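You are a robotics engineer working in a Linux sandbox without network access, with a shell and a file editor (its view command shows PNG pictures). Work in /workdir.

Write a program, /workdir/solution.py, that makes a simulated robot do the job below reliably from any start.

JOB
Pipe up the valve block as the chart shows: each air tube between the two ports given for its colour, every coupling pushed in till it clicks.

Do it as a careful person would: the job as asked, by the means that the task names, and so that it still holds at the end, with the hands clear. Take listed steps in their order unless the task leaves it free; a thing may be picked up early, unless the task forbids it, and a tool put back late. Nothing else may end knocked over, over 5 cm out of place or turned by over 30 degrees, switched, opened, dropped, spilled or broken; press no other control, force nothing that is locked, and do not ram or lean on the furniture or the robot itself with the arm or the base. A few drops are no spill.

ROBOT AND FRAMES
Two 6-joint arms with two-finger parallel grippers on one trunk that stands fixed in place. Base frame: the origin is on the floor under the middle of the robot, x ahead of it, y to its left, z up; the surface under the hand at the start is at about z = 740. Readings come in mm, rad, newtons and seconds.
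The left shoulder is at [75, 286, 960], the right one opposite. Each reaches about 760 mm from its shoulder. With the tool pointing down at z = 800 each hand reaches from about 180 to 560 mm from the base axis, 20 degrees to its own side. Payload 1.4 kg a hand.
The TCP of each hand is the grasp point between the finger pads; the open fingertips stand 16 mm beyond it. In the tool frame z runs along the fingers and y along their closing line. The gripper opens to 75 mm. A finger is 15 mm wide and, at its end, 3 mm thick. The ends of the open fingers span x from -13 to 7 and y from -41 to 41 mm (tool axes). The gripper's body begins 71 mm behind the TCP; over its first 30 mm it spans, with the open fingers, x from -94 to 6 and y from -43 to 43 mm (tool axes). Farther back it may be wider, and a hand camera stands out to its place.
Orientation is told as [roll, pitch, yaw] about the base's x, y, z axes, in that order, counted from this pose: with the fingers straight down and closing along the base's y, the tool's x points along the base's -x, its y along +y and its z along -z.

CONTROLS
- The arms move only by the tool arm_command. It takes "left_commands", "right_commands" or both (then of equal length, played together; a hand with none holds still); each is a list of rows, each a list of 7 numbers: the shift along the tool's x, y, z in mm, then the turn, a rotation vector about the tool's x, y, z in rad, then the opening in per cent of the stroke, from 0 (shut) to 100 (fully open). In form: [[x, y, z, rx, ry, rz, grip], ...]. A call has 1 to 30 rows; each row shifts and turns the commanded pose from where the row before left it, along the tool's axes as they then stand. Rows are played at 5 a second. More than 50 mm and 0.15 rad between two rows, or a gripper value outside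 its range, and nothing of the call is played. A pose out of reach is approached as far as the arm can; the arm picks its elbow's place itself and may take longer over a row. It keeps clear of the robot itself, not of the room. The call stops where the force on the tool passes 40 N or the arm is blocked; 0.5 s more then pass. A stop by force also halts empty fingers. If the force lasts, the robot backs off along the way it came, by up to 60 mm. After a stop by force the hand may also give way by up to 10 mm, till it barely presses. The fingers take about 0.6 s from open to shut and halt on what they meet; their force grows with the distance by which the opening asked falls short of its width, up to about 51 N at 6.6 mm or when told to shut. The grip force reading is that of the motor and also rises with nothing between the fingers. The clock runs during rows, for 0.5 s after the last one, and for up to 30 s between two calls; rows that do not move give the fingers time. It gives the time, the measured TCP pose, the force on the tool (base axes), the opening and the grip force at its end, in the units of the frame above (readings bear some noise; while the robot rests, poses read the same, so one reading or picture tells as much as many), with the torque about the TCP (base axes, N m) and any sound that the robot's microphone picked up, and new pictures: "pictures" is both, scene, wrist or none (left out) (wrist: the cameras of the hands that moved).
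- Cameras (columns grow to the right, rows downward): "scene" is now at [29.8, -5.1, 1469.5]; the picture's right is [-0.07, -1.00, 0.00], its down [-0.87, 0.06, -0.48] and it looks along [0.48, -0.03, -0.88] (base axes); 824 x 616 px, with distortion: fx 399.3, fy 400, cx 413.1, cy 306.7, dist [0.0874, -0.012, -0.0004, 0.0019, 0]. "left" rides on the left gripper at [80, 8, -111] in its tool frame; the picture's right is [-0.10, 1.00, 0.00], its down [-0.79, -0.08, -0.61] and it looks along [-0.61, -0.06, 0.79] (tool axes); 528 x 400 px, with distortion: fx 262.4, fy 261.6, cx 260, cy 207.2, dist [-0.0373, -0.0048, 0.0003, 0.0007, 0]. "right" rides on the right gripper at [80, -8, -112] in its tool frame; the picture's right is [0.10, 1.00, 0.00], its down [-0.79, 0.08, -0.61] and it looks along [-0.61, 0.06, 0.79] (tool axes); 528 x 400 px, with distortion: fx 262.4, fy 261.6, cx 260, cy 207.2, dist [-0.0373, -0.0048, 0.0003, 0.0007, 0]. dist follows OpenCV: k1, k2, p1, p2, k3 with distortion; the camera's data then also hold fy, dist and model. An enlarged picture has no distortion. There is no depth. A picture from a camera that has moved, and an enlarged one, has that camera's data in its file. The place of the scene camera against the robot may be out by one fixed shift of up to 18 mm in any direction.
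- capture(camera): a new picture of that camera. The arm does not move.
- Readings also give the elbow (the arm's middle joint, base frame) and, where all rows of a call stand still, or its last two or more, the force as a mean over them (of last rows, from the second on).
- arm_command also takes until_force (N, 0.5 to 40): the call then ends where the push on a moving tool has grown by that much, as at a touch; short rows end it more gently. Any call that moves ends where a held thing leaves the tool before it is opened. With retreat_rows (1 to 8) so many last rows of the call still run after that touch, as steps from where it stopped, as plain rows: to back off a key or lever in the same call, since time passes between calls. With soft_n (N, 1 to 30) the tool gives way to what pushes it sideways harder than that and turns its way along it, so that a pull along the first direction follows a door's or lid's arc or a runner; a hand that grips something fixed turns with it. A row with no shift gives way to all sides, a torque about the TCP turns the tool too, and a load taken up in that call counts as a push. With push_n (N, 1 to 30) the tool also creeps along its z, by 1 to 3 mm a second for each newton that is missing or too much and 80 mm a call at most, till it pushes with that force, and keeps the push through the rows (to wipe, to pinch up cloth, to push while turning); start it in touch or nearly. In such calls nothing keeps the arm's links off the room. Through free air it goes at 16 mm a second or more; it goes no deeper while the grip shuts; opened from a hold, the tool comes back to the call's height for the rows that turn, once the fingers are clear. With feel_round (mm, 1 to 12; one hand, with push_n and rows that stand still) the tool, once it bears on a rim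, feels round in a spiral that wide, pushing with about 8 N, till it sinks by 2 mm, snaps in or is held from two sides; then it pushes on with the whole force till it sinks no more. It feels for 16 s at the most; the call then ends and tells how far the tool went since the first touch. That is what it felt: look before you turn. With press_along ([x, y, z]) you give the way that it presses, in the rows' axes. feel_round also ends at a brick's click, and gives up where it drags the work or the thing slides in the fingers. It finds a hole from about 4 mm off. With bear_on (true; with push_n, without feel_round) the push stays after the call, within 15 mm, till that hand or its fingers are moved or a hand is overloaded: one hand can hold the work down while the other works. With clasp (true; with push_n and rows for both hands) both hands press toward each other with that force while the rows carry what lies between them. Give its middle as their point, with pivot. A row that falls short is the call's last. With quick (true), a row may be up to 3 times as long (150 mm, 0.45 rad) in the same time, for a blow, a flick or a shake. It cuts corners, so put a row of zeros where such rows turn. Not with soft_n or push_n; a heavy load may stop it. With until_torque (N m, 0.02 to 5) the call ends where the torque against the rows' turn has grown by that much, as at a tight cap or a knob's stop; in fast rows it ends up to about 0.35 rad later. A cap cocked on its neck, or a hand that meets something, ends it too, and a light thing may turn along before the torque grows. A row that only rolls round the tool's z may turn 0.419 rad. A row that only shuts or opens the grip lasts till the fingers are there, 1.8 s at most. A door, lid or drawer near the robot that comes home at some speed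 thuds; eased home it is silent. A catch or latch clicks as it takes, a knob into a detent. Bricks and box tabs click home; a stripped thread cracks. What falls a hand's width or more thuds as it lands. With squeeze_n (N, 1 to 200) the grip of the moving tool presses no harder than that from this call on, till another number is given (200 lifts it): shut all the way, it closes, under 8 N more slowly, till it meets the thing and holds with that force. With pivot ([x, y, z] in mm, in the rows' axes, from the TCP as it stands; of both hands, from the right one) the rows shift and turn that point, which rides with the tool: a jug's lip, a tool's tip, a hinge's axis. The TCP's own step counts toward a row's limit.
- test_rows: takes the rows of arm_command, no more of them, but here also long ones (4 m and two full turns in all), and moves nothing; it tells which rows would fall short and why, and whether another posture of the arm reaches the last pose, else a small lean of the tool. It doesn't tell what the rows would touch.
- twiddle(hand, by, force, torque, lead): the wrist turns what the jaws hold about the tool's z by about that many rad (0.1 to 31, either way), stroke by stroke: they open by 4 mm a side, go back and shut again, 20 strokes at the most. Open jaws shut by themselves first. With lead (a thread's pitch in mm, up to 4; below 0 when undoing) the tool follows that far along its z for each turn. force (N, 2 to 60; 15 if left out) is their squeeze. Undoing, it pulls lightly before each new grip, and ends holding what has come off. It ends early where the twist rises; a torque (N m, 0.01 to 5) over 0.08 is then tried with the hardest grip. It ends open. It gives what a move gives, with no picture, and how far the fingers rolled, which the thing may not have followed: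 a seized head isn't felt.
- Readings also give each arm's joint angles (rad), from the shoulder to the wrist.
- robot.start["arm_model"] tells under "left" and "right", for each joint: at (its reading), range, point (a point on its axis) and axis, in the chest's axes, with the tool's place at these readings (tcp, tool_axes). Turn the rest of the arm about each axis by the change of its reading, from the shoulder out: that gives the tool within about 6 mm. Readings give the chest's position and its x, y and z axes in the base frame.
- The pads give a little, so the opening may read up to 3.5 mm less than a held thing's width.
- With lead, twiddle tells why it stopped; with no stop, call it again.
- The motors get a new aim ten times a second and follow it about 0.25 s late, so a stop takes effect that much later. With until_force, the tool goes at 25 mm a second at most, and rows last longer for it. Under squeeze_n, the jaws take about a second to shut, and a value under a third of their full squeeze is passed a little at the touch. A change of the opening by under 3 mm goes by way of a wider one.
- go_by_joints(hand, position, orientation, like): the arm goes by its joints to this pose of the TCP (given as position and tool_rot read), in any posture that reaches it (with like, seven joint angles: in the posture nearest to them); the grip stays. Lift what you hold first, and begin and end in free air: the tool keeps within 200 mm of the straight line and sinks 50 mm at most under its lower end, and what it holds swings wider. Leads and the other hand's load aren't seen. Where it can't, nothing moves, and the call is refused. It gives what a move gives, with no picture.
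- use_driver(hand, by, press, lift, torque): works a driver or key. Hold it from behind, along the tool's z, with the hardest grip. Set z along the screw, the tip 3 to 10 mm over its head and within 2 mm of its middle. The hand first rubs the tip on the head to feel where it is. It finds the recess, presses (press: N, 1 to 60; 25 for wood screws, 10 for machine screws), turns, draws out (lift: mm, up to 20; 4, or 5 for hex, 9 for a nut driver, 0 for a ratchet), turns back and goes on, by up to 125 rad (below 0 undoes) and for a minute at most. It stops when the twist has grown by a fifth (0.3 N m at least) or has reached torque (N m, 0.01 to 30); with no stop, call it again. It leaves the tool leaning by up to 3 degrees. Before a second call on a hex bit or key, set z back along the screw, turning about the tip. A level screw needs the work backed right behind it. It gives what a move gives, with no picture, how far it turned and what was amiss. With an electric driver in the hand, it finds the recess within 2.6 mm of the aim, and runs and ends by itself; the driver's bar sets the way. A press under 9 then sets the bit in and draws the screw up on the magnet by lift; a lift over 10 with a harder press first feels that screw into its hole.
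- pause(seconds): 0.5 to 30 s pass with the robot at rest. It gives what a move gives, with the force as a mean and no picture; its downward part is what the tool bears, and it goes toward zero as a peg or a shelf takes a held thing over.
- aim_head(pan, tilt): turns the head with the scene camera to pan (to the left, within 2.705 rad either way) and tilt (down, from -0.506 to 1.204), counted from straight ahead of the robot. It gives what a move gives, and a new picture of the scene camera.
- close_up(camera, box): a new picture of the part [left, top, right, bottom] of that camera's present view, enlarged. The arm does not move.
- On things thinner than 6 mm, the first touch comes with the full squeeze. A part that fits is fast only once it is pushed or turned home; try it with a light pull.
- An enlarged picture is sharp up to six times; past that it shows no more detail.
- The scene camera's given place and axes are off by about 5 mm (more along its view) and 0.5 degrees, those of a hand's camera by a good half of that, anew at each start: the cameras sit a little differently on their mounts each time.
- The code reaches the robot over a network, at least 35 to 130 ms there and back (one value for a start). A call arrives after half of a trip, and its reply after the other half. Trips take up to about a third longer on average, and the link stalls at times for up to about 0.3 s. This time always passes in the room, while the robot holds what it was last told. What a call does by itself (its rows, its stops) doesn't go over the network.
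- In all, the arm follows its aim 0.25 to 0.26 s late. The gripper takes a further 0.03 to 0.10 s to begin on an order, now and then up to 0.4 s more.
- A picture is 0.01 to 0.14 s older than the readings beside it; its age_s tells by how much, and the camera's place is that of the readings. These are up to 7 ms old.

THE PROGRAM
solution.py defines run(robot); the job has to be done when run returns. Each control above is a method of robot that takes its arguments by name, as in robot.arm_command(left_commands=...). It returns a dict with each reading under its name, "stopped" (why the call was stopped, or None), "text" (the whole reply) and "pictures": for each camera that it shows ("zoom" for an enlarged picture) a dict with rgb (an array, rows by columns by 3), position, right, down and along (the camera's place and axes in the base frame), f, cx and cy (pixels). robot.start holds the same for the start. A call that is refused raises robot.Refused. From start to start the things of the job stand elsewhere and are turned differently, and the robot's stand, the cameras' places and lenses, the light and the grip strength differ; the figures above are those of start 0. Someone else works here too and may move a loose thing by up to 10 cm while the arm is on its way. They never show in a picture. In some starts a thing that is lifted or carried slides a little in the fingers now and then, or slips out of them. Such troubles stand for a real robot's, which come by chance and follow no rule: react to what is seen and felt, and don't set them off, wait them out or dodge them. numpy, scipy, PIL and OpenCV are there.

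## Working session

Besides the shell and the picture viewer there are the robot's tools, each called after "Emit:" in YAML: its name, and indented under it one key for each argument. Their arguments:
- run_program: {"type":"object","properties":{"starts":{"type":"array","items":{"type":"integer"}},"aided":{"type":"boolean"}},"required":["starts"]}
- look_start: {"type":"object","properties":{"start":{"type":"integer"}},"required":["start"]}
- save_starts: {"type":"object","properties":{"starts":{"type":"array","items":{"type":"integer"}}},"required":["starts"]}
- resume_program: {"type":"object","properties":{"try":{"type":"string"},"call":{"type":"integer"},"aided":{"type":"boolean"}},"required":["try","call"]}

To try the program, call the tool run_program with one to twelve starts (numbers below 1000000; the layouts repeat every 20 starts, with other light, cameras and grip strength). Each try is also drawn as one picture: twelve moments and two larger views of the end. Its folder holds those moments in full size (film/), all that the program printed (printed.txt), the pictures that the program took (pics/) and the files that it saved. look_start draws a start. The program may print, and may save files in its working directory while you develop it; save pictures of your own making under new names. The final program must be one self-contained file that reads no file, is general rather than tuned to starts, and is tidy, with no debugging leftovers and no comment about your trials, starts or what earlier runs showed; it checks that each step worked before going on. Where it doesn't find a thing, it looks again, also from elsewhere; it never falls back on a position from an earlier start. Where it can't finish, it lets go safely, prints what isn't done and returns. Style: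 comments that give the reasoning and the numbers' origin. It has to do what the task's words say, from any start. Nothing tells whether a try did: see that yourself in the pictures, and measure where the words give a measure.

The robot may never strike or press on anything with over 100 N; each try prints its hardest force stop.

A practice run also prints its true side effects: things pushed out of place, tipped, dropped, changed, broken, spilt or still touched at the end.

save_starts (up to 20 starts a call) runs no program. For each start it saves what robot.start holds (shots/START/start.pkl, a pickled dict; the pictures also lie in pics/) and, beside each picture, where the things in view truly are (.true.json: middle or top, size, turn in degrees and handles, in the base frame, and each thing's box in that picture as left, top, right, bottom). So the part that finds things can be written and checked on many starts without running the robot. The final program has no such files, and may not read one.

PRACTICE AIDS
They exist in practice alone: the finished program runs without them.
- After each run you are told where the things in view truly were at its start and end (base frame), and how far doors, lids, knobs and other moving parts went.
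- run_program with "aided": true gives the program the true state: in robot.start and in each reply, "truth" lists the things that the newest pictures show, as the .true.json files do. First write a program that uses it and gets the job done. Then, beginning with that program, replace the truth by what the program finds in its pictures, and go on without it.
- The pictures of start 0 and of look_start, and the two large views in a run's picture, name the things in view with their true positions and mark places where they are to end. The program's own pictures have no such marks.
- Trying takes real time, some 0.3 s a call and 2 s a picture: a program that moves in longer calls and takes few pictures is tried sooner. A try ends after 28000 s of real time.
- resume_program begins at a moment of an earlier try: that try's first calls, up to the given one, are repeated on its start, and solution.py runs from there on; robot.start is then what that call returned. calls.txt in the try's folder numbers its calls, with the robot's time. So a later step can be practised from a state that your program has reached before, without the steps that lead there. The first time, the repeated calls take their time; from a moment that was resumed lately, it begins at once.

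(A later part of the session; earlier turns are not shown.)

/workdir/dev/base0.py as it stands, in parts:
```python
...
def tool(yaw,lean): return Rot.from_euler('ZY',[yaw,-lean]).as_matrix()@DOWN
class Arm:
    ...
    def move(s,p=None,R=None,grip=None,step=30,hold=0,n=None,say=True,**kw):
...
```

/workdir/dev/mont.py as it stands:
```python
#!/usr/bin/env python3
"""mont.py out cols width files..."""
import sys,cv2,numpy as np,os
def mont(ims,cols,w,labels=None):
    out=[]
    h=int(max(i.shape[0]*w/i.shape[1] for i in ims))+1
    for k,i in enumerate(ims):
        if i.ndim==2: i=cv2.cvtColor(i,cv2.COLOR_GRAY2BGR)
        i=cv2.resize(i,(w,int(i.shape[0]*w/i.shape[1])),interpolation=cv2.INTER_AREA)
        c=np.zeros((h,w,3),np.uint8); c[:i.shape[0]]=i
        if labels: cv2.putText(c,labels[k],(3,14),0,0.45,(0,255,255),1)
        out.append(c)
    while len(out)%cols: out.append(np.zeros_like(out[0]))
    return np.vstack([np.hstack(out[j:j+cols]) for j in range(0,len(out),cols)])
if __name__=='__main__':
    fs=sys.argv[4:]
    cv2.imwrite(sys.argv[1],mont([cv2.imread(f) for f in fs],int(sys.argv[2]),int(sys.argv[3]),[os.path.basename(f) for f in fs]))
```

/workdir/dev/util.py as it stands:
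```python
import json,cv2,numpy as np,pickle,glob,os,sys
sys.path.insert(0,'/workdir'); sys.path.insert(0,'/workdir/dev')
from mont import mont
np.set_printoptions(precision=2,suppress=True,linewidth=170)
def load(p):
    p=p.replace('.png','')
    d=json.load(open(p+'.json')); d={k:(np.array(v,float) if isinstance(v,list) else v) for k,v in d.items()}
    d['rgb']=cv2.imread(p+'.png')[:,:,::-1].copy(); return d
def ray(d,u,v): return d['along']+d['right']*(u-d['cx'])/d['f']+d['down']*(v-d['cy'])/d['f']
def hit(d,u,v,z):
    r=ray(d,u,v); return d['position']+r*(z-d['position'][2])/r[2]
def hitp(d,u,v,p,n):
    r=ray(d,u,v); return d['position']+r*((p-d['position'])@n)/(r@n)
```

Emit:
run_program:
  starts: [1]

```text
start 1: the program ran to its end; ended at 26 s after 26 calls; force stops 0; side effects: air green a is still touched; picture: runs/006_start1/film.png
truly, at the start (base frame, mm): blue air tube middle [449.0, 384.0, 743.0]; blue coupling middle [438.0, 290.0, 747.0], turned -172.0 degrees; blue coupling middle [487.0, 298.0, 747.0], turned -172.0 degrees; black air tube middle [625.0, 369.0, 743.0]; black coupling middle [625.0, 275.0, 747.0], turned -164.0 degrees; black coupling middle [673.0, 289.0, 747.0], turned -164.0 degrees; yellow air tube middle [461.0, -430.0, 743.0]; yellow coupling middle [431.0, -340.0, 747.0], turned 3.0 degrees; yellow coupling middle [481.0, -338.0, 747.0], turned 3.0 degrees; green air tube middle [382.0, 263.0, 743.0]; green coupling middle [374.0, 169.0, 747.0], turned -169.0 degrees; green coupling middle [423.0, 179.0, 747.0], turned -169.0 degrees; red air tube middle [324.0, -298.0, 743.0]; red coupling middle [323.0, -204.0, 747.0], turned -14.0 degrees; red coupling middle [372.0, -217.0, 747.0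], turned -14.0 degrees; orange air tube middle [605.0, -384.0, 743.0]
truly, at the end (base frame, mm): blue air tube middle [449.0, 384.0, 743.0]; blue coupling middle [438.0, 290.0, 747.0], turned -172.0 degrees; blue coupling middle [487.0, 298.0, 747.0], turned -172.0 degrees; black air tube middle [625.0, 369.0, 743.0]; black coupling middle [673.0, 289.0, 747.0], turned -164.0 degrees; yellow coupling middle [431.0, -340.0, 747.0], turned 3.0 degrees; yellow coupling middle [481.0, -338.0, 747.0], turned 3.0 degrees; green air tube middle [346.0, 164.0, 755.0]; green coupling middle [442.0, 142.0, 779.0], turned -91.0 degrees; green coupling middle [425.0, 177.0, 747.0], turned -113.0 degrees; red air tube middle [324.0, -298.0, 743.0]; red coupling middle [323.0, -204.0, 747.0], turned -14.0 degrees; red coupling middle [372.0, -217.0, 747.0], turned -14.0 degrees; orange coupling middle [545.0, -311.0, 747.0], turned 23.0 degrees; chart middle [728.0, -44.0, 873.0], turned -92.0 degrees
3.0 cmd [374. 172. 900.] at [373.1 173.5 900. ] err [-0.9  1.5  0. ] [ 0.33 -0.09  0.35] F [-0.2  0.   0.8] gap 37.9 None []
6.7 cmd [ 380. -100.  900.] at [ 379.  -101.2  899.7] err [-1.  -1.2 -0.3] [-0.11  0.23  0.06] F [ 2.5 -0.6  0.7] gap 75.0 None []
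8.5 cmd [380.  20. 790.] at [378.7  19.5 790.4] err [-1.3 -0.5  0.4] [0.01 0.09 0.36] F [-1.1 -1.5  1.4] gap 75.0 None []
10.3 cmd [372.5 174.5 775. ] at [374.3 174.8 777.1] err [1.8 0.3 2.1] [ 0.28 -0.42  0.32] F [0.4 0.1 0.9] gap 37.9 None []
11.3 cmd [372.5 174.5 766. ] at [373.5 175.5 768. ] err [1. 1. 2.] [ 0.37 -0.3   0.27] F [0.5 0.1 1.9] gap 37.9 None []
12.1 cmd [372.5 174.5 762. ] at [373.9 174.8 764.2] err [1.4 0.3 2.2] [ 0.28 -0.42  0.32] F [ 0.2 -0.4  1. ] gap 37.9 None []
12.9 cmd [372.5 174.5 760. ] at [374.1 174.7 761.5] err [1.6 0.2 1.5] [ 0.37 -0.3   0.27] F [-0.6  0.2  1.1] gap 37.9 None []
13.7 cmd [372.5 174.5 758. ] at [374.2 174.5 760.1] err [1.7 0.  2.1] [ 0.39 -0.4   0.32] F [-1.  -0.1  0.7] gap 37.9 None []
14.5 cmd [372.5 174.5 756. ] at [373.6 174.9 758.1] err [1.1 0.4 2.1] [ 0.37 -0.3   0.27] F [-0.6 -0.2  0. ] gap 37.9 None []
15.3 cmd [372.5 174.5 754. ] at [374.4 174.6 756.9] err [1.9 0.1 2.9] [ 0.28 -0.42  0.32] F [-0.4 -0.2  1.1] gap 37.9 None []
16.1 cmd [372.5 174.5 752. ] at [374.3 174.9 755.9] err [1.8 0.4 3.9] [ 0.29 -0.47  0.34] F [-2.9  2.2  4.9] gap 37.9 None []
16.9 cmd [372.5 174.5 750. ] at [374.3 175.  755.9] err [1.8 0.5 5.9] [ 0.29 -0.47  0.34] F [-3.4  0.6  5.3] gap 37.9 None []
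17.8 cmd [372.5 174.5 759. ] at [371.8 175.3 757.2] err [-0.7  0.8 -1.8] [0.47 0.09 0.33] F [0.7 0.3 0.1] gap 37.9 None []
19.4 cmd [372.5 174.5 759. ] at [371.8 174.9 757.8] err [-0.7  0.4 -1.2] [0.25 0.31 0.1 ] F [0.5 0.1 1. ] gap 12.3 None []
20.7 cmd [372.5 174.5 800. ] at [371.1 175.3 797.8] err [-1.4  0.8 -2.2] [0.27 0.53 0.06] F [ 0.1 -1.1 -0.4] gap 12.3 None []
22.0 cmd [440. -20. 790.] at [439.8 -18.8 791.3] err [-0.2  1.2  1.3] [-0.11 -0.19  0.17] F [-4.  -1.7  0.6] gap 75.0 None []
25.2 cmd [435. 139. 790.] at [435.7 139.5 791.5] err [0.7 0.5 1.5] [-0.21 -0.21 -0.1 ] F [ 0.1 -0.2  0.1] gap 12.2 None []
27.467839002609253
```

```bash
cd /workdir; R=$(ls -d runs/* | tail -1); head -8 $R/printed.txt; dev/mont.py /tmp/a.png 4 480 $(ls $R/pics/*.png | tail -12)
```

```text
3.0 cmd [374. 172. 900.] at [373.1 173.5 900. ] err [-0.9  1.5  0. ] [ 0.33 -0.09  0.35] F [-0.2  0.   0.8] gap 37.9 None []
6.7 cmd [ 380. -100.  900.] at [ 379.  -101.2  899.7] err [-1.  -1.2 -0.3] [-0.11  0.23  0.06] F [ 2.5 -0.6  0.7] gap 75.0 None []
8.5 cmd [380.  20. 790.] at [378.7  19.5 790.4] err [-1.3 -0.5  0.4] [0.01 0.09 0.36] F [-1.1 -1.5  1.4] gap 75.0 None []
10.3 cmd [372.5 174.5 775. ] at [374.3 174.8 777.1] err [1.8 0.3 2.1] [ 0.28 -0.42  0.32] F [0.4 0.1 0.9] gap 37.9 None []
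11.3 cmd [372.5 174.5 766. ] at [373.5 175.5 768. ] err [1. 1. 2.] [ 0.37 -0.3   0.27] F [0.5 0.1 1.9] gap 37.9 None []
12.1 cmd [372.5 174.5 762. ] at [373.9 174.8 764.2] err [1.4 0.3 2.2] [ 0.28 -0.42  0.32] F [ 0.2 -0.4  1. ] gap 37.9 None []
12.9 cmd [372.5 174.5 760. ] at [374.1 174.7 761.5] err [1.6 0.2 1.5] [ 0.37 -0.3   0.27] F [-0.6  0.2  1.1] gap 37.9 None []
13.7 cmd [372.5 174.5 758. ] at [374.2 174.5 760.1] err [1.7 0.  2.1] [ 0.39 -0.4   0.32] F [-1.  -0.1  0.7] gap 37.9 None []
```

View /tmp/a.png

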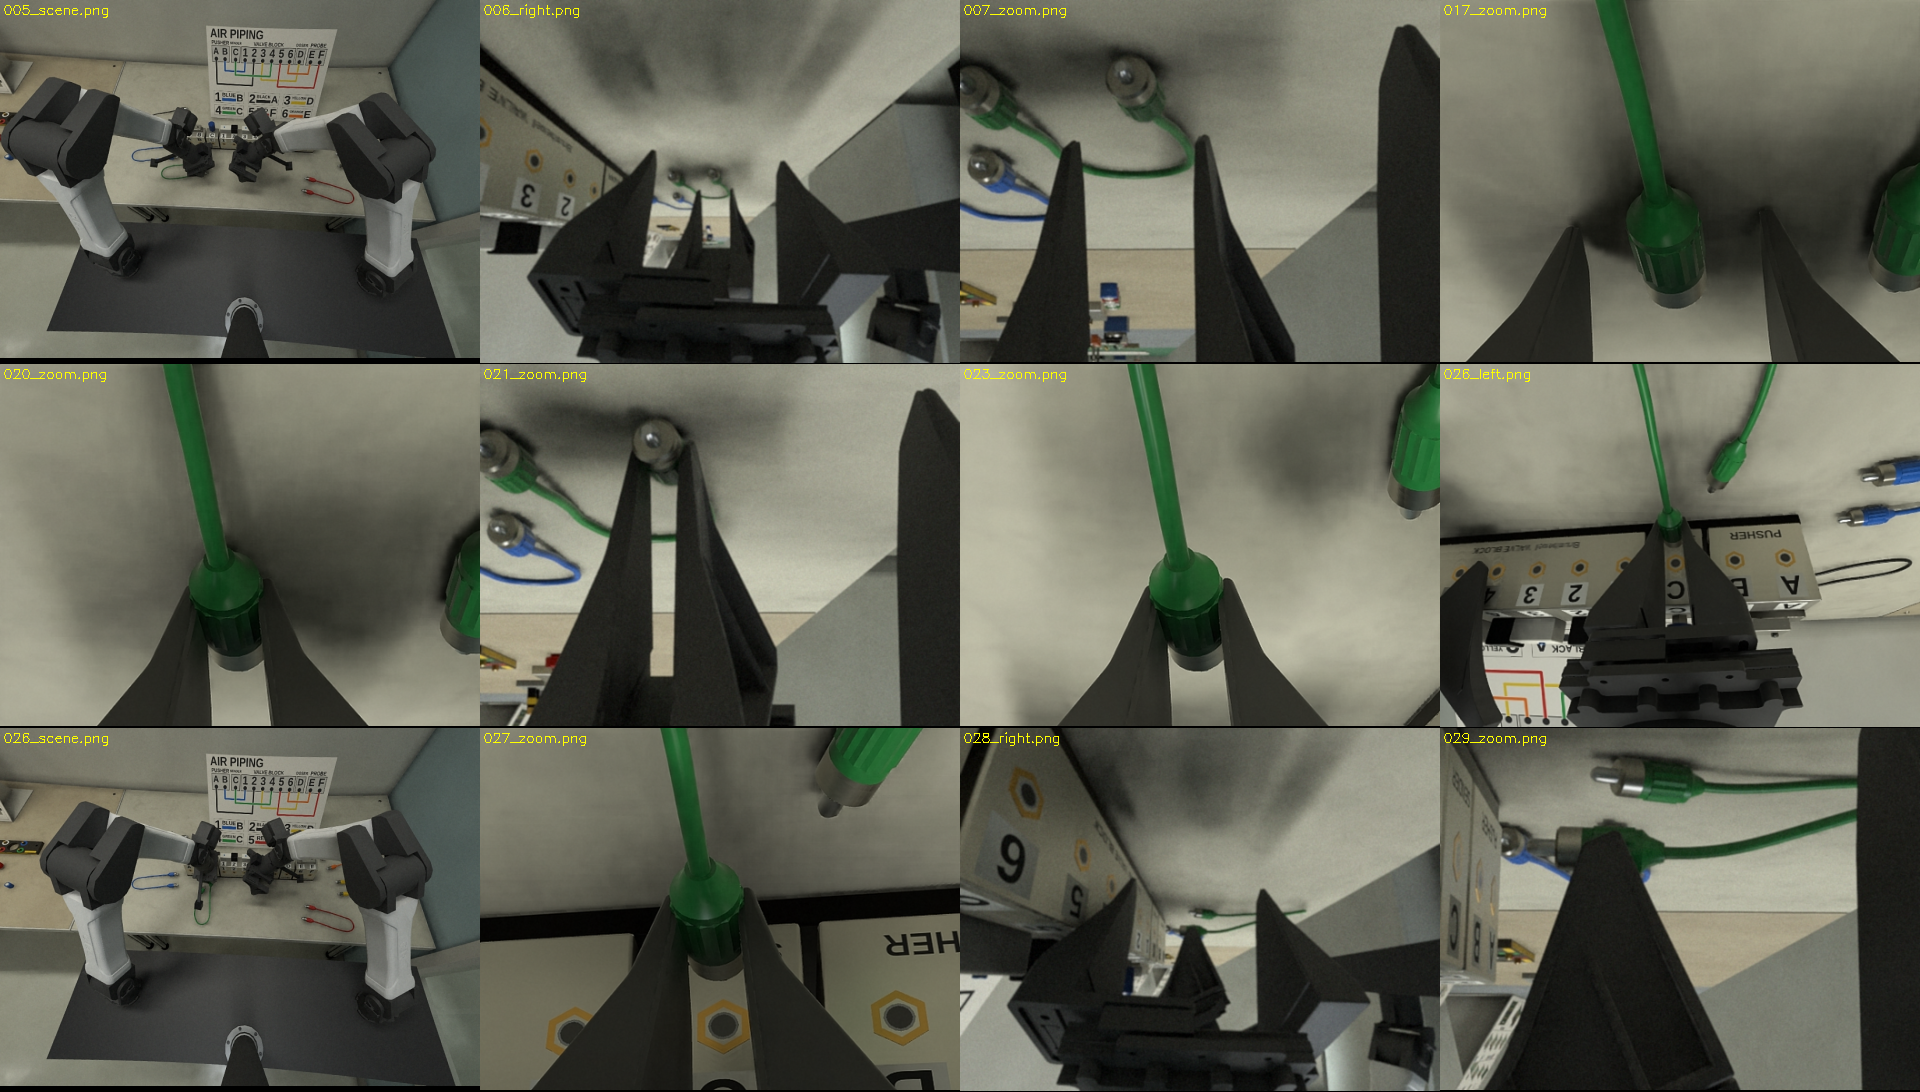

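```bash
cd /workdir; cat > dev/camerr.py <<'EOF'
from util import *
from scipy.optimize import least_squares
from scipy.spatial.transform import Rotation as Rot
for i in range(20):
    s=f'{i:2d}'
    for c in ['scene','left','right']:
        d=load(f'shots/{i}/pics/000_{c}');T=[t for t in json.load(open(f'shots/{i}/pics/000_{c}.true.json'))['things'] if 'coupling' in t['name'] and t['box'][0]>2 and t['box'][2]<d['rgb'].shape[1]-3]
        if len(T)<2: s+=' none';continue
        P=np.array([t['centre'] for t in T]);uv=np.array([[(t['box'][0]+t['box'][2])/2,(t['box'][1]+t['box'][3])/2] for t in T])
        R=np.array([d['right'],d['down'],d['along']]).T;K=np.array([[d['f'],0,d['cx']],[0,d['fy'],d['cy']],[0,0,1]])
        def res(x):
            Q=(P-d['position']-x[3:])@(Rot.from_rotvec(np.radians(x[:3])).as_matrix()@R)
            return np.r_[(cv2.projectPoints(Q,np.zeros(3),np.zeros(3),K,d['dist'])[0][:,0]-uv).ravel(),x[:3]/4,x[3:]/10]
        r=least_squares(res,np.zeros(6),loss='soft_l1')
        s+=f' | {c} n={len(T)} {np.round(r.x[:3],1)} {np.round(r.x[3:])}'
    print(s)
EOF
python3 dev/camerr.py; python3 -c "
from dev.util import *
P='runs/006_start1/pics/'
ims=[np.clip(cv2.resize(load(P+n)['rgb'][::-1,::-1,::-1],None,fx=1.7,fy=1.7,interpolation=cv2.INTER_CUBIC)*1.5,0,255).astype('uint8') for n in ('027_zoom','029_zoom')]
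cv2.imwrite('/tmp/a.png',np.hstack(ims))
from scipy.spatial.transform import Rotation as Rot
for i in range(20):
    d=pickle.load(open(f'shots/{i}/start.pkl','rb'));s=''
    for c in ('left','right'):
        R=Rot.from_euler('xyz',d[c+'_tool_rot']).as_matrix()@np.diag([-1,1,-1]);p=d['pictures'][c]
        s+=f'{R.T@(p[\"position\"]-d[c+\"_position\"])} {R.T@p[\"along\"]} {p[\"f\"]} {p[\"rgb\"].shape}'
    print(s,d['pictures']['scene']['f'],d['pictures']['scene']['rgb'].shape)
"
```

```text
[  80.78    7.91 -111.56] [-0.61 -0.06  0.79] 262.4 (400, 528, 3)[  80.41   -7.7  -111.18] [-0.61  0.06  0.79] 262.4 (400, 528, 3) 399.3 (616, 824, 3)
[  79.82    7.77 -111.74] [-0.61 -0.06  0.79] 262.4 (400, 528, 3)[  79.91   -7.62 -111.24] [-0.61  0.06  0.79] 262.4 (400, 528, 3) 374.6 (616, 824, 3)
[  80.46    7.62 -111.78] [-0.61 -0.06  0.79] 262.4 (400, 528, 3)[  80.19   -7.53 -111.  ] [-0.61  0.06  0.79] 262.4 (400, 528, 3) 407.1 (616, 824, 3)
[  79.89    8.08 -111.72] [-0.61 -0.06  0.79] 262.4 (400, 528, 3)[  79.88   -7.76 -111.2 ] [-0.61  0.06  0.79] 262.4 (400, 528, 3) 405.0 (616, 824, 3)
[  79.79    8.48 -111.86] [-0.61 -0.06  0.79] 262.4 (400, 528, 3)[  79.56   -7.39 -111.07] [-0.61  0.06  0.79] 262.4 (400, 528, 3) 414.1 (616, 824, 3)
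[  80.25    8.69 -111.85] [-0.61 -0.06  0.79] 262.4 (400, 528, 3)[  79.76   -7.52 -110.99] [-0.61  0.06  0.79] 262.4 (400, 528, 3) 358.6 (616, 824, 3)
[  80.26    8.72 -111.35] [-0.61 -0.06  0.79] 262.4 (400, 528, 3)[  80.08   -7.42 -111.23] [-0.61  0.06  0.79] 262.4 (400, 528, 3) 414.4 (616, 824, 3)
[  79.93    7.38 -111.41] [-0.61 -0.06  0.79] 262.4 (400, 528, 3)[  80.12   -8.22 -111.06] [-0.61  0.06  0.79] 262.4 (400, 528, 3) 289.6 (616, 824, 3)
[  80.11    8.22 -111.75] [-0.61 -0.06  0.79] 262.4 (400, 528, 3)[  79.84   -7.44 -111.13] [-0.61  0.06  0.79] 262.4 (400, 528, 3) 375.7 (616, 824, 3)
[  80.59    8.14 -111.81] [-0.61 -0.06  0.79] 262.4 (400, 528, 3)[  80.46   -7.46 -110.75] [-0.61  0.06  0.79] 262.4 (400, 528, 3) 383.6 (616, 824, 3)
[  80.95    8.18 -111.62] [-0.61 -0.06  0.79] 262.4 (400, 528, 3)[  80.51   -7.19 -110.96] [-0.61  0.06  0.79] 262.4 (400, 528, 3) 322.4 (616, 824, 3)
[  79.57    7.73 -111.21] [-0.61 -0.06  0.79] 262.4 (400, 528, 3)[  79.59   -7.88 -110.92] [-0.61  0.06  0.79] 262.4 (400, 528, 3) 292.9 (616, 824, 3)
[  79.47    7.44 -111.82] [-0.61 -0.06  0.79] 262.4 (400, 528, 3)[  80.29   -8.2  -111.21] [-0.61  0.06  0.79] 262.4 (400, 528, 3) 389.6 (616, 824, 3)
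[  80.39    8.56 -111.74] [-0.61 -0.06  0.79] 262.4 (400, 528, 3)[  79.97   -7.49 -111.42] [-0.61  0.06  0.79] 262.4 (400, 528, 3) 391.9 (616, 824, 3)
[  80.28    7.41 -111.71] [-0.61 -0.06  0.79] 262.4 (400, 528, 3)[  80.32   -8.17 -111.08] [-0.61  0.06  0.79] 262.4 (400, 528, 3) 364.4 (616, 824, 3)
[  79.75    8.55 -111.69] [-0.61 -0.06  0.79] 262.4 (400, 528, 3)[  79.71   -7.28 -111.22] [-0.61  0.06  0.79] 262.4 (400, 528, 3) 314.1 (616, 824, 3)
[  79.37    8.04 -111.72] [-0.61 -0.06  0.79] 262.4 (400, 528, 3)[  79.88   -7.91 -111.22] [-0.61  0.06  0.79] 262.4 (400, 528, 3) 382.4 (616, 824, 3)
[  80.21    8.28 -111.71] [-0.61 -0.06  0.79] 262.4 (400, 528, 3)[  80.2    -7.14 -111.22] [-0.61  0.06  0.79] 262.4 (400, 528, 3) 404.7 (616, 824, 3)
[  80.38    8.04 -111.67] [-0.61 -0.06  0.79] 262.4 (400, 528, 3)[  80.04   -7.43 -111.12] [-0.61  0.06  0.79] 262.4 (400, 528, 3) 409.8 (616, 824, 3)
[  80.38    7.55 -111.57] [-0.61 -0.06  0.79] 262.4 (400, 528, 3)[  80.49   -8.19 -111.11] [-0.61  0.06  0.79] 262.4 (400, 528, 3) 352.6 (616, 824, 3)Traceback (most recent call last):
  File "/workdir/dev/camerr.py", line 7, in <module>
    d=load(f'shots/{i}/pics/000_{c}');T=[t for t in json.load(open(f'shots/{i}/pics/000_{c}.true.json'))['things'] if 'coupling' in t['name'] and t['box'][0]>2 and t['box'][2]<d['rgb'].shape[1]-3]
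                                                                                                                                                  ~^^^^^^^
KeyError: 'box'
```

View /tmp/a.png

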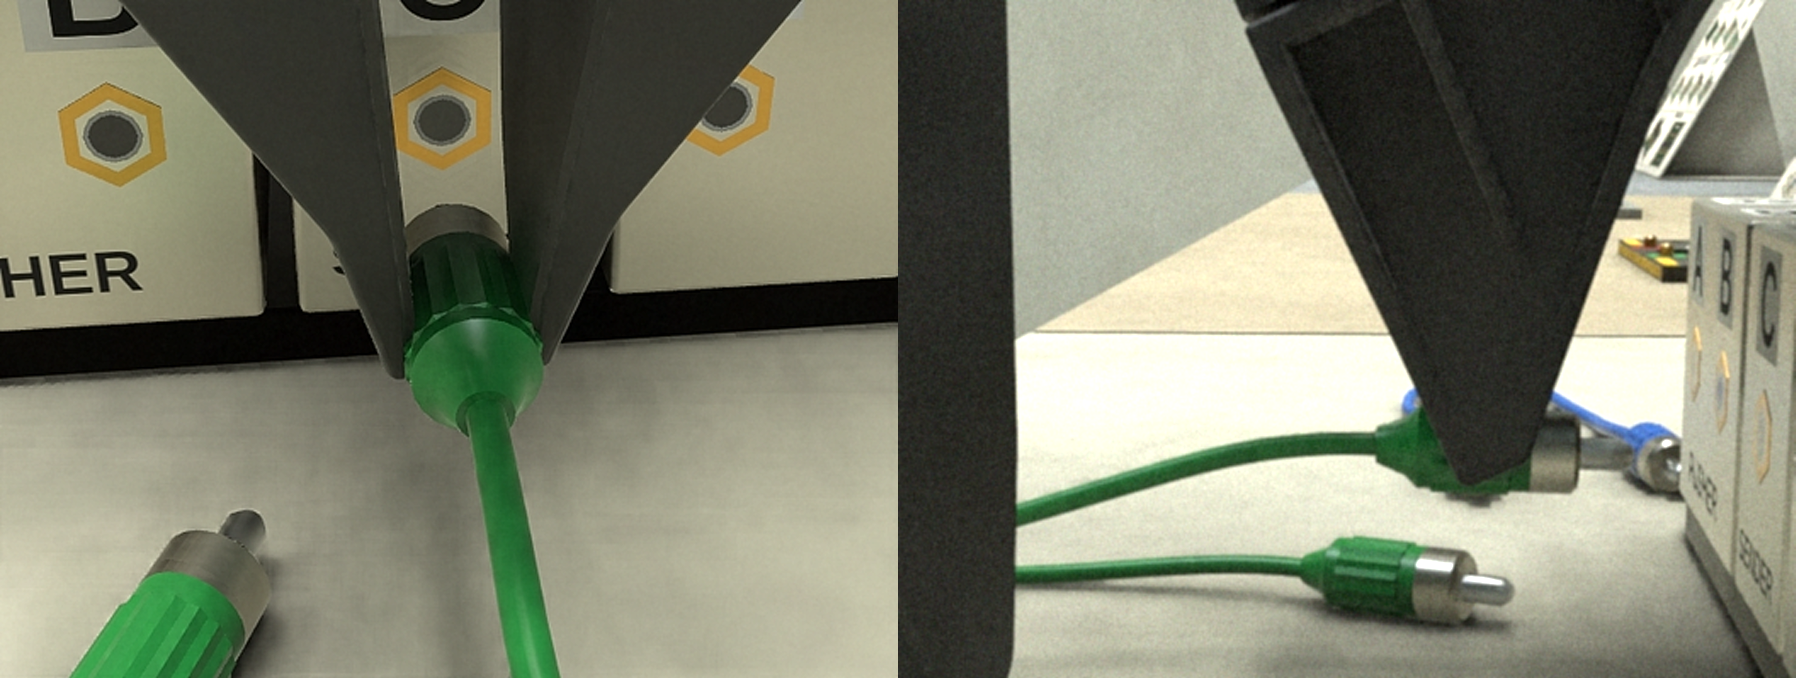

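```bash
cd /workdir; sed -i "s/if 'coupling' in t\['name'\] and/if 'coupling' in t['name'] and 'box' in t and/" dev/camerr.py; python3 dev/camerr.py; python3 -c "
from dev.util import *
ims=[load(f'shots/{i}/pics/000_{c}')['rgb'][140:,40:480,::-1] for c in ('left','right') for i in (2,5,7,10,11,15,17,19)]
cv2.imwrite('/tmp/a.png',mont(ims,4,440))
"
```

```text
 0 | scene n=10 [ 0.3 -0.2  0. ] [-4. -0.  5.] | left n=6 [2.8 0.2 1.7] [ 4.  2. -4.] | right n=8 [1.1 1.1 2.1] [ 3. -1.  8.]
 1 | scene n=10 [0.7 0.  0.2] [ 2.  1. -5.] | left n=6 [-1.6 -1.5  0.5] [ 0. -2.  2.] | right n=3 [ 1.  -3.1 -6.6] [ 2. -0. -1.]
 2 | scene n=9 [-0.3  0.7 -0.5] [ 3.  3. -8.] | left n=9 [ 0.6 -0.5  2.9] [ 2. -7. -2.] | right n=4 [ 0.9 -0.7  4. ] [-3.  0.  2.]
 3 | scene n=10 [0.4 0.7 0.1] [ 6.  4. -1.] | left n=7 [0.3 0.  1.1] [ 1. -0. -4.] | right n=6 [-2.2  1.7 -4.5] [-1.  6.  2.]
 4 | scene n=10 [ 0.3 -0.1  0.4] [ -1.  -3. -10.] | left n=6 [0.7 0.6 2. ] [1. 1. 1.] | right n=3 [-1.  -1.2  2.7] [-1. -9.  5.]
 5 | scene n=10 [ 0.4  0.2 -0.2] [ -1.  -1. -13.] | left n=5 [ 2.2 -2.5 -2.3] [4. 2. 1.] | right n=8 [ 1.5  3.4 -0.8] [ 4. -3.  1.]
 6 | scene n=10 [ 0.1 -0.   0.1] [ -1.  -2. -10.] | left n=5 [ 1.6  0.6 -3. ] [ 3. -1. -5.] | right n=9 [-0.4  0.8  1.9] [-1. -1.  2.]
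 7 | scene n=10 [-0.4  0.   0.4] [  9.  -3. -14.] | left n=4 [-1.1  1.4 -2.4] [6. 3. 1.] | right n=5 [-0.1 -1.   2.5] [ -2.   8. -16.]
 8 | scene n=8 [0.1 0.4 0.6] [ 1. -0. -1.] | left n=8 [-2.5 -3.4  1.8] [ -9. -12.  -3.] | right n=9 [ 1.4 -1.9 -3.2] [-8.  1. -3.]
 9 | scene n=9 [-0.   0.5  0. ] [-7.  2. -2.] | left n=8 [-0.9 -2.7  2.2] [-5. -5. -7.] | right n=6 [ 1.8 -3.3 -1.1] [-3.  2.  3.]
10 | scene n=10 [ 0.4  0.5 -0.2] [ 1.  1. -0.] | left n=4 [-6.6  4.1  1.7] [10. -5. -4.] | right n=4 [ 0.8 -0.6 -2.8] [ 2.  1. -1.]
11 | scene n=10 [ 0.5 -0.5 -0.2] [  6.  -0. -22.] | left n=8 [-0.2 -0.6 -0.4] [ 2. -2. -2.] | right n=4 [ 1.7 -0.1  1.3] [-1. -3. -0.]
12 | scene n=9 [ 0.3 -1.2  0.5] [  4.  -2. -14.] | left n=8 [ 2.7 -1.7 -0.1] [-0. -2. -3.] | right n=2 [-1.4 -0.2  4.2] [ 1. -1. -2.]
13 | scene n=9 [ 0.2  0.4 -0.2] [-10.   1.   0.] | left n=7 [0.3 1.5 1. ] [ 1.  4. -4.] | right n=7 [-1.2  0.5  3.8] [ 1. -3. -0.]
14 | scene n=9 [-0.3 -0.5 -0.2] [  2.  -7. -11.] | left n=6 [ 1.8 -1.  -0.4] [-2. -2. -1.] | right n=8 [ 0.6 -0.2 -1.5] [ 1.  7. -8.]
15 | scene n=9 [ 0.2  0.6 -0.8] [  5.  10. -11.] | left n=10 [ 1.8 -0.  -4.3] [-1.  6.  3.] | right n=4 [ 2.1  1.6 -2.4] [-1. -0.  1.]
16 | scene n=9 [-0.1 -0.5 -0.3] [ 5.  4. -9.] | left n=9 [ 2.5 -2.6 -1.4] [  2.  -4. -11.] | right n=6 [-2.7  0.7  1.1] [ 3.  1. -3.]
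17 | scene n=10 [0.1 0.8 0.2] [-3.  1. -5.] | left n=5 [-1.8  2.7  0.7] [ 6. -1. -2.] | right n=3 [ 3.6  0.2 -0.1] [-0. -2.  2.]
18 | scene n=10 [-0.3 -0.2  0.3] [-10.   0.   2.] | left n=6 [-1.5 -0.8  0.3] [ 3. -3. -5.] | right n=8 [ 0.8 -2.5  1.1] [-2.  1. -2.]
19 | scene n=10 [-0.8  0.1 -0.4] [ 3. -2. -3.] | left n=4 [-0.9  1.7  4. ] [ 2. -4. -3.] | right n=3 [ 0.3  0.8 -3.8] [-7. -2.  9.]
```

View /tmp/a.png

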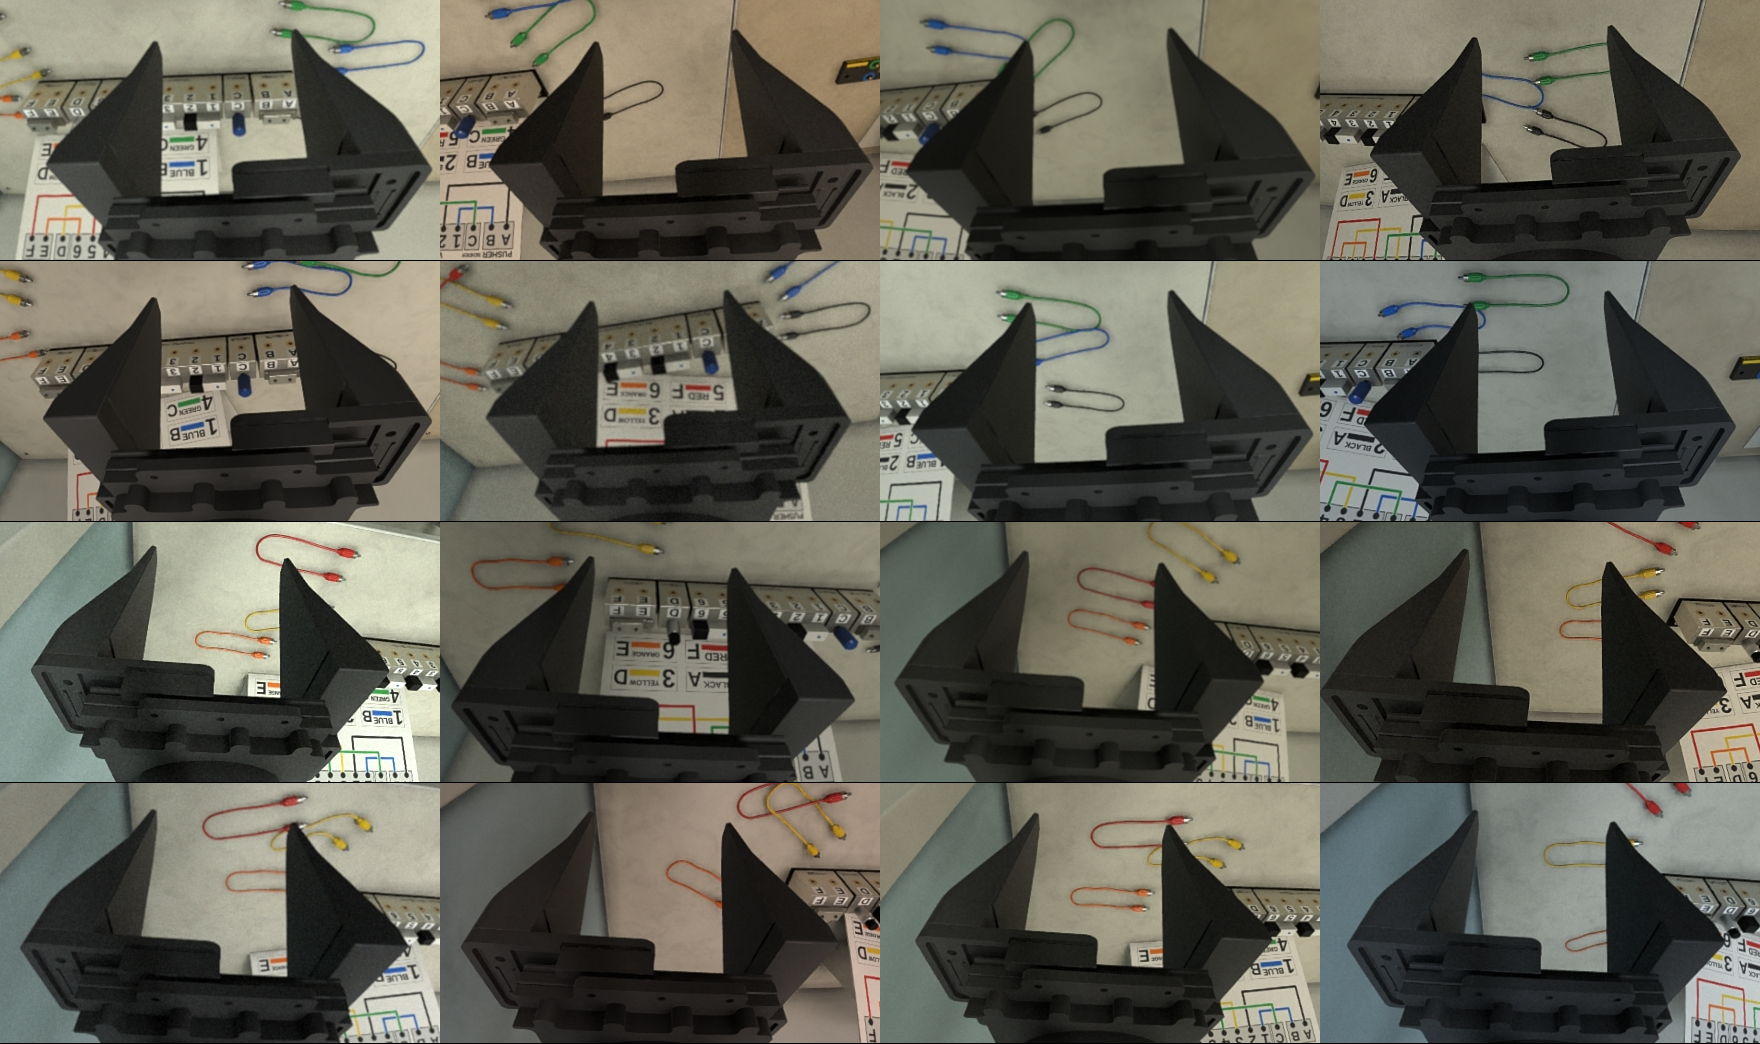

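```bash
cd /workdir; cat dev/base0.py - > solution.py <<'EOF'
def run(robot):
    a=Arm(robot,'left');b=Arm(robot,'right');a.cp=np.array([435,139,790.]);a.cR=tool(0,np.radians(25));a.grip=0
    a.move([452,138,790])
    robot.close_up(camera='right',box=[180,180,312,280])
    for x in range(455,492,3):
        r=a.move([x,138,790])
        extra=[l for l in r['text'].split('\n') if not l.startswith(('left','right','chest','head','clock'))]
        if extra: print(extra,[k for k in r if not k.startswith(('left','right'))])
        if x in (467,479): robot.close_up(camera='right',box=[180,180,312,280])
    robot.close_up(camera='right',box=[180,180,312,280])
    robot.close_up(camera='left',box=[170,110,346,243])
    for x in (475,465,460,455): a.move([x,138,790])
    a.move([470,138,790]);a.move(grip=35,hold=2);a.move([450,138,850],pictures='both')
    robot.close_up(camera='right',box=[180,180,312,280])
EOF
cat runs/006_start1/calls.txt | tail -5
```

```text
22 22.0 s arm_command
23 25.2 s arm_command
24 25.3 s close_up
25 25.4 s capture
26 25.5 s close_up
```

Emit:
resume_program:
  try: "006_start1"
  call: 23

```text
start 1: the program ran to its end; ended at 44 s after 27 calls; force stops 0; side effects: none; picture: runs/007_start1/film.png
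truly, at the start (base frame, mm): blue air tube middle [449.0, 384.0, 743.0]; blue coupling middle [438.0, 290.0, 747.0], turned -172.0 degrees; blue coupling middle [487.0, 298.0, 747.0], turned -172.0 degrees; black air tube middle [625.0, 369.0, 743.0]; black coupling middle [625.0, 275.0, 747.0], turned -164.0 degrees; black coupling middle [673.0, 289.0, 747.0], turned -164.0 degrees; yellow air tube middle [461.0, -430.0, 743.0]; yellow coupling middle [431.0, -340.0, 747.0], turned 3.0 degrees; yellow coupling middle [481.0, -338.0, 747.0], turned 3.0 degrees; green air tube middle [382.0, 263.0, 743.0]; green coupling middle [374.0, 169.0, 747.0], turned -169.0 degrees; green coupling middle [423.0, 179.0, 747.0], turned -169.0 degrees; red air tube middle [324.0, -298.0, 743.0]; red coupling middle [323.0, -204.0, 747.0], turned -14.0 degrees; red coupling middle [372.0, -217.0, 747.0], turned -14.0 degrees; orange air tube middle [605.0, -384.0, 743.0]
truly, at the end (base frame, mm): blue air tube middle [449.0, 384.0, 743.0]; blue coupling middle [438.0, 290.0, 747.0], turned -172.0 degrees; blue coupling middle [487.0, 298.0, 747.0], turned -172.0 degrees; black air tube middle [625.0, 369.0, 743.0]; black coupling middle [625.0, 275.0, 747.0], turned -164.0 degrees; black coupling middle [673.0, 289.0, 747.0], turned -164.0 degrees; yellow coupling middle [431.0, -340.0, 747.0], turned 3.0 degrees; yellow coupling middle [481.0, -338.0, 747.0], turned 3.0 degrees; green air tube middle [356.0, 141.0, 743.0]; green coupling middle [457.0, 142.0, 747.0], turned -77.0 degrees; green coupling middle [429.0, 178.0, 747.0], turned -90.0 degrees; red air tube middle [324.0, -298.0, 743.0]; red coupling middle [323.0, -204.0, 747.0], turned -14.0 degrees; red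 coupling middle [372.0, -217.0, 747.0], turned -14.0 degrees; orange coupling middle [545.0, -311.0, 747.0], turned 23.0 degrees; chart middle [728.0, -44.0, 873.0], turned -92.0 degrees
] err [-0.6  0.2  0.7] [ 0.   -0.1   0.11] F [-0.8  0.6  0.4] gap 12.2 None []
27.7 cmd [458. 138. 790.] at [457.4 138.1 791.1] err [-0.6  0.1  1.1] [ 0.   -0.1   0.11] F [-0.8 -0.5 -0.6] gap 12.2 None []
28.5 cmd [461. 138. 790.] at [457.5 138.5 789.9] err [-3.5  0.5 -0.1] [0.1  0.31 0.05] F [-1.1 -0.1 -0.4] gap 12.2 None []
29.3 cmd [464. 138. 790.] at [457.8 139.  788.6] err [-6.2  1.  -1.4] [ 0.32  1.22 -0.09] F [-3.5  1.3  1. ] gap 12.2 None []
30.1 cmd [467. 138. 790.] at [458.  139.1 788.8] err [-9.   1.1 -1.2] [ 0.37  1.62 -0.12] F [-2.   0.8 -0.1] gap 12.2 None []
31.0 cmd [470. 138. 790.] at [458.4 139.  787.5] err [-11.6   1.   -2.5] [ 0.48  2.19 -0.31] F [-6.5  2.3  1.8] gap 12.2 None []
31.8 cmd [473. 138. 790.] at [458.6 139.3 785.8] err [-14.4   1.3  -4.2] [ 0.54  2.82 -0.34] F [-3.8  0.7  1. ] gap 12.2 None []
32.6 cmd [476. 138. 790.] at [458.8 139.6 785.4] err [-17.2   1.6  -4.6] [ 0.6   3.4  -0.44] F [-4.8  0.7  0.3] gap 12.2 None []
33.4 cmd [479. 138. 790.] at [458.7 139.7 785.3] err [-20.3   1.7  -4.7] [ 0.87  3.97 -0.44] F [-7.7  1.4  1.9] gap 12.2 None []
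34.3 cmd [482. 138. 790.] at [458.8 140.  786. ] err [-23.2   2.   -4. ] [ 0.94  4.6  -0.54] F [-3.7 -2.   2. ] gap 12.2 None []
35.1 cmd [485. 138. 790.] at [458.5 140.2 786. ] err [-26.5   2.2  -4. ] [ 1.    5.4  -0.52] F [-9.6  0.6  1.8] gap 12.2 None []
35.9 cmd [488. 138. 790.] at [458.3 140.3 786.3] err [-29.7   2.3  -3.7] [ 1.05  5.91 -0.45] F [-8.9  0.8  3.8] gap 12.2 None []
36.7 cmd [491. 138. 790.] at [458.3 140.4 786.9] err [-32.7   2.4  -3.1] [ 1.07  6.48 -0.63] F [-8.5  0.1  4.9] gap 12.2 None []
37.6 cmd [475. 138. 790.] at [458.9 139.4 785.9] err [-16.1   1.4  -4.1] [ 0.28  3.68 -0.52] F [ 0.  -1.   1.2] gap 12.2 None []
38.4 cmd [465. 138. 790.] at [457.7 138.9 784.9] err [-7.3  0.9 -5.1] [ 0.    1.8  -0.29] F [ 2.8 -1.  -0.8] gap 12.2 None []
39.2 cmd [460. 138. 790.] at [457.  139.4 786.8] err [-3.   1.4 -3.2] [-0.1   0.99 -0.16] F [ 1.7 -0.6 -0.8] gap 12.2 None []
40.0 cmd [455. 138. 790.] at [453.3 139.2 787.3] err [-1.7  1.2 -2.7] [-0.1   0.71 -0.16] F [ 1.4 -1.  -1.3] gap 12.2 None []
40.8 cmd [470. 138. 790.] at [458.4 139.8 787.1] err [-11.6   1.8  -2.9] [ 0.48  2.08 -0.36] F [-7.   1.   0.8] gap 12.2 None []
42.2 cmd [470. 138. 790.] at [460.9 139.  788.2] err [-9.1  1.  -1.8] [ 0.37  1.79 -0.35] F [-1.5 -0.7  0.9] gap 26.2 None []
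43.4 cmd [450. 138. 850.] at [450.6 139.1 848. ] err [ 0.6  1.1 -2. ] [-0.1   0.31  0.07] F [ 1.7 -1.2 -0.2] gap 26.2 None []
```

```bash
cd /workdir; R=$(ls -d runs/* | tail -1); head -4 $R/printed.txt; dev/mont.py /tmp/a.png 4 480 $(ls $R/pics/*.png | tail -8)
```

```text
26.1 cmd [452. 138. 790.] at [451.  137.9 790.8] err [-1.  -0.1  0.8] [0.   0.02 0.  ] F [-3.3  1.7  0.1] gap 12.2 None []
26.9 cmd [455. 138. 790.] at [454.4 138.2 790.7] err [-0.6  0.2  0.7] [ 0.   -0.1   0.11] F [-0.8  0.6  0.4] gap 12.2 None []
27.7 cmd [458. 138. 790.] at [457.4 138.1 791.1] err [-0.6  0.1  1.1] [ 0.   -0.1   0.11] F [-0.8 -0.5 -0.6] gap 12.2 None []
28.5 cmd [461. 138. 790.] at [457.5 138.5 789.9] err [-3.5  0.5 -0.1] [0.1  0.31 0.05] F [-1.1 -0.1 -0.4] gap 12.2 None []
```

View /tmp/a.png

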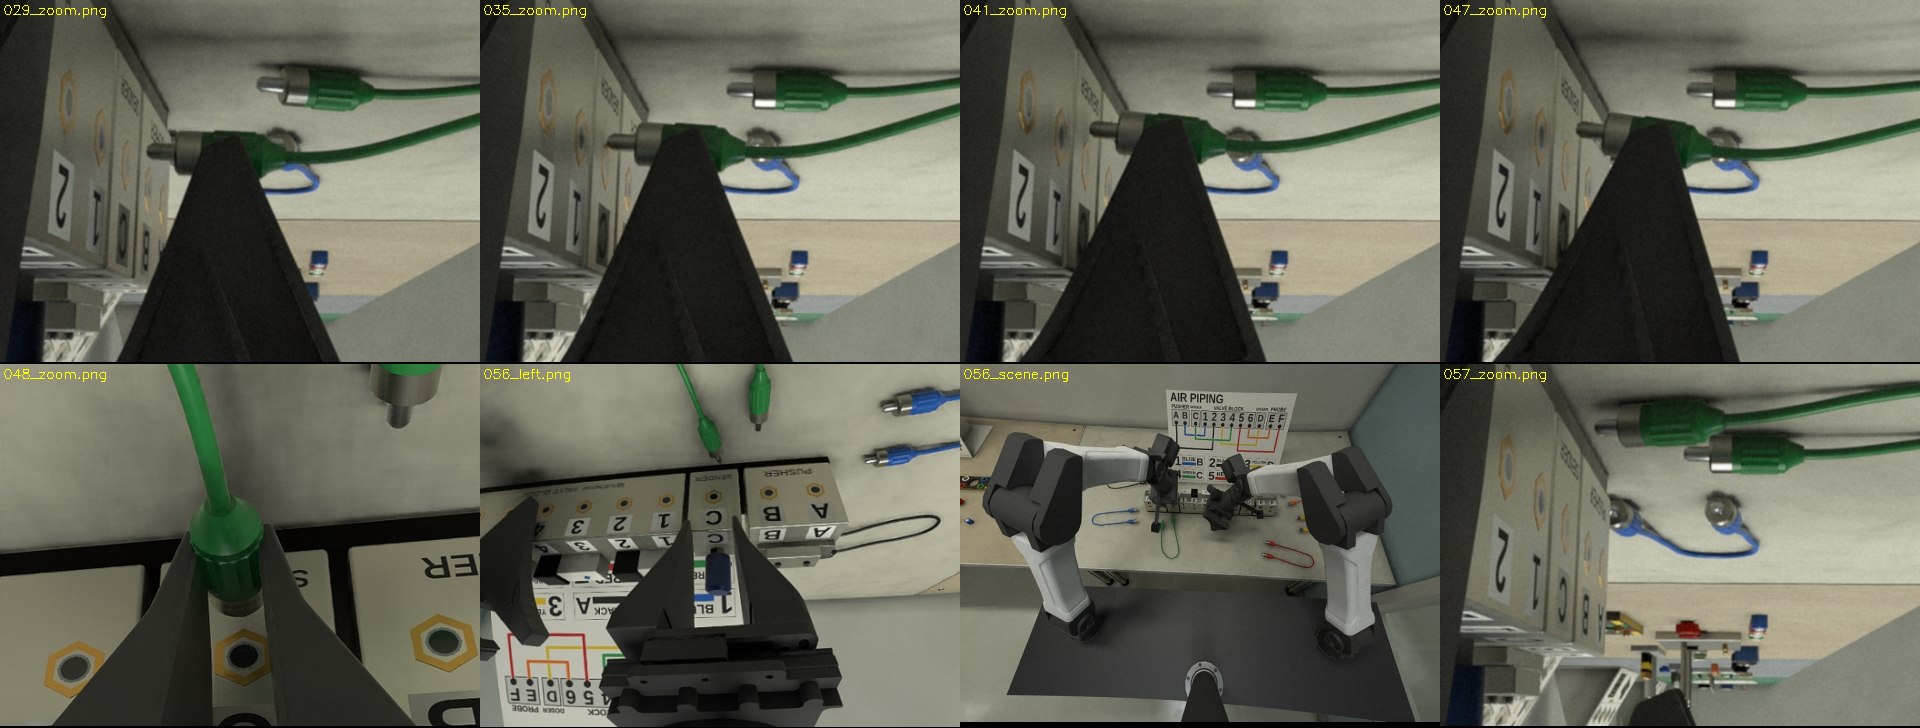

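```bash
cd /workdir; cat >> dev/base0.py <<'EOF'
class Chain:
    def __init__(s,start,side):
        m=start['arm_model'][side];k=[0,1,3,4,5,6]
        s.at=np.array(m['at'])[k];s.pt=np.array(m['point'])[k]+start['chest position'];s.ax=np.array(m['axis'])[k];s.ax/=np.linalg.norm(s.ax,axis=1)[:,None]
        s.tcp=np.array(m['tcp'])+start['chest position'];s.R0=Rot.from_matrix(np.array(m['tool_axes']).T).as_matrix();s.rng=np.array(m['range'])[k]
    def fk(s,q):
        R=np.eye(3);t=np.zeros(3);A=[];P=[]
        for a,p,d in zip(s.ax,s.pt,q-s.at):
            A.append(R@a);P.append(R@p+t);Q=Rot.from_rotvec(a*d).as_matrix();t=t+R@(p-Q@p);R=R@Q
        p=R@s.tcp+t;A=np.array(A)
        return p,R@s.R0,np.vstack([np.cross(A,p-np.array(P)).T,A.T])
    def ik(s,p,R,q):
        for i in range(30):
            p1,R1,J=s.fk(q);q=q+np.linalg.solve(J,np.r_[p-p1,Rot.from_matrix(R@R1.T).as_rotvec()])
        return q
K6=[0,1,3,4,5,6]
EOF
cat dev/base0.py - > solution.py <<'EOF'
def run(robot):
    a=Arm(robot,'left');b=Arm(robot,'right');a.cp=np.array([435,139,790.]);a.cR=tool(0,np.radians(25));a.grip=0
    print('arm_model' in robot.start)
    ch=Chain(robot.start,'left');log=[]
    def rep(r):
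        q=a.q[K6];p,R,J=ch.fk(q);qm=ch.ik(a.p,a.R,q);qc=ch.ik(a.cp,a.cR,q)
        tau=J.T@np.r_[np.array(r.get('left_mean force',a.F))/1000,r['left_moment']]
        print('    fk',p-a.p,'dq',(qc-qm)*1000,'tau',-tau,r.get('left_mean force'))
        extra=[l for l in r['text'].split('\n') if not l.startswith(('left','right','chest','head','clock'))]
        if extra: print(extra,[k for k in r if not k.startswith(('left','right'))])
    a.move([452,138,793])
    robot.close_up(camera='right',box=[200,200,288,266])
    robot.close_up(camera='left',box=[170,110,346,243])
    for x in range(455,478,3):
        rep(a.move([x,138,793]))
    robot.close_up(camera='right',box=[200,200,288,266])
    q0=ch.ik(np.array([469,138.5,793.5]),tool(0,np.radians(25)),a.q[K6])
    for F in (3,5,7,9,11,13,15,18,21,0):
        J=ch.fk(q0)[2];tau=J.T@np.r_[F/1000,0,0,0,-F*.012,0]
        p,R,_=ch.fk(q0+tau/np.array([80,80,80,10,10,10]))
        rep(a.move(p,R,hold=4))
        if F in (11,21): robot.close_up(camera='right',box=[200,200,288,266])
    robot.close_up(camera='left',box=[170,110,346,243])
    for x in (460,450): rep(a.move([x,138,793]))
    a.move([467,138,793]);a.move(grip=35,hold=2);a.move([450,138,850],pictures='both')
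    robot.close_up(camera='right',box=[200,200,288,266])
EOF
```

```text
(no output)
```

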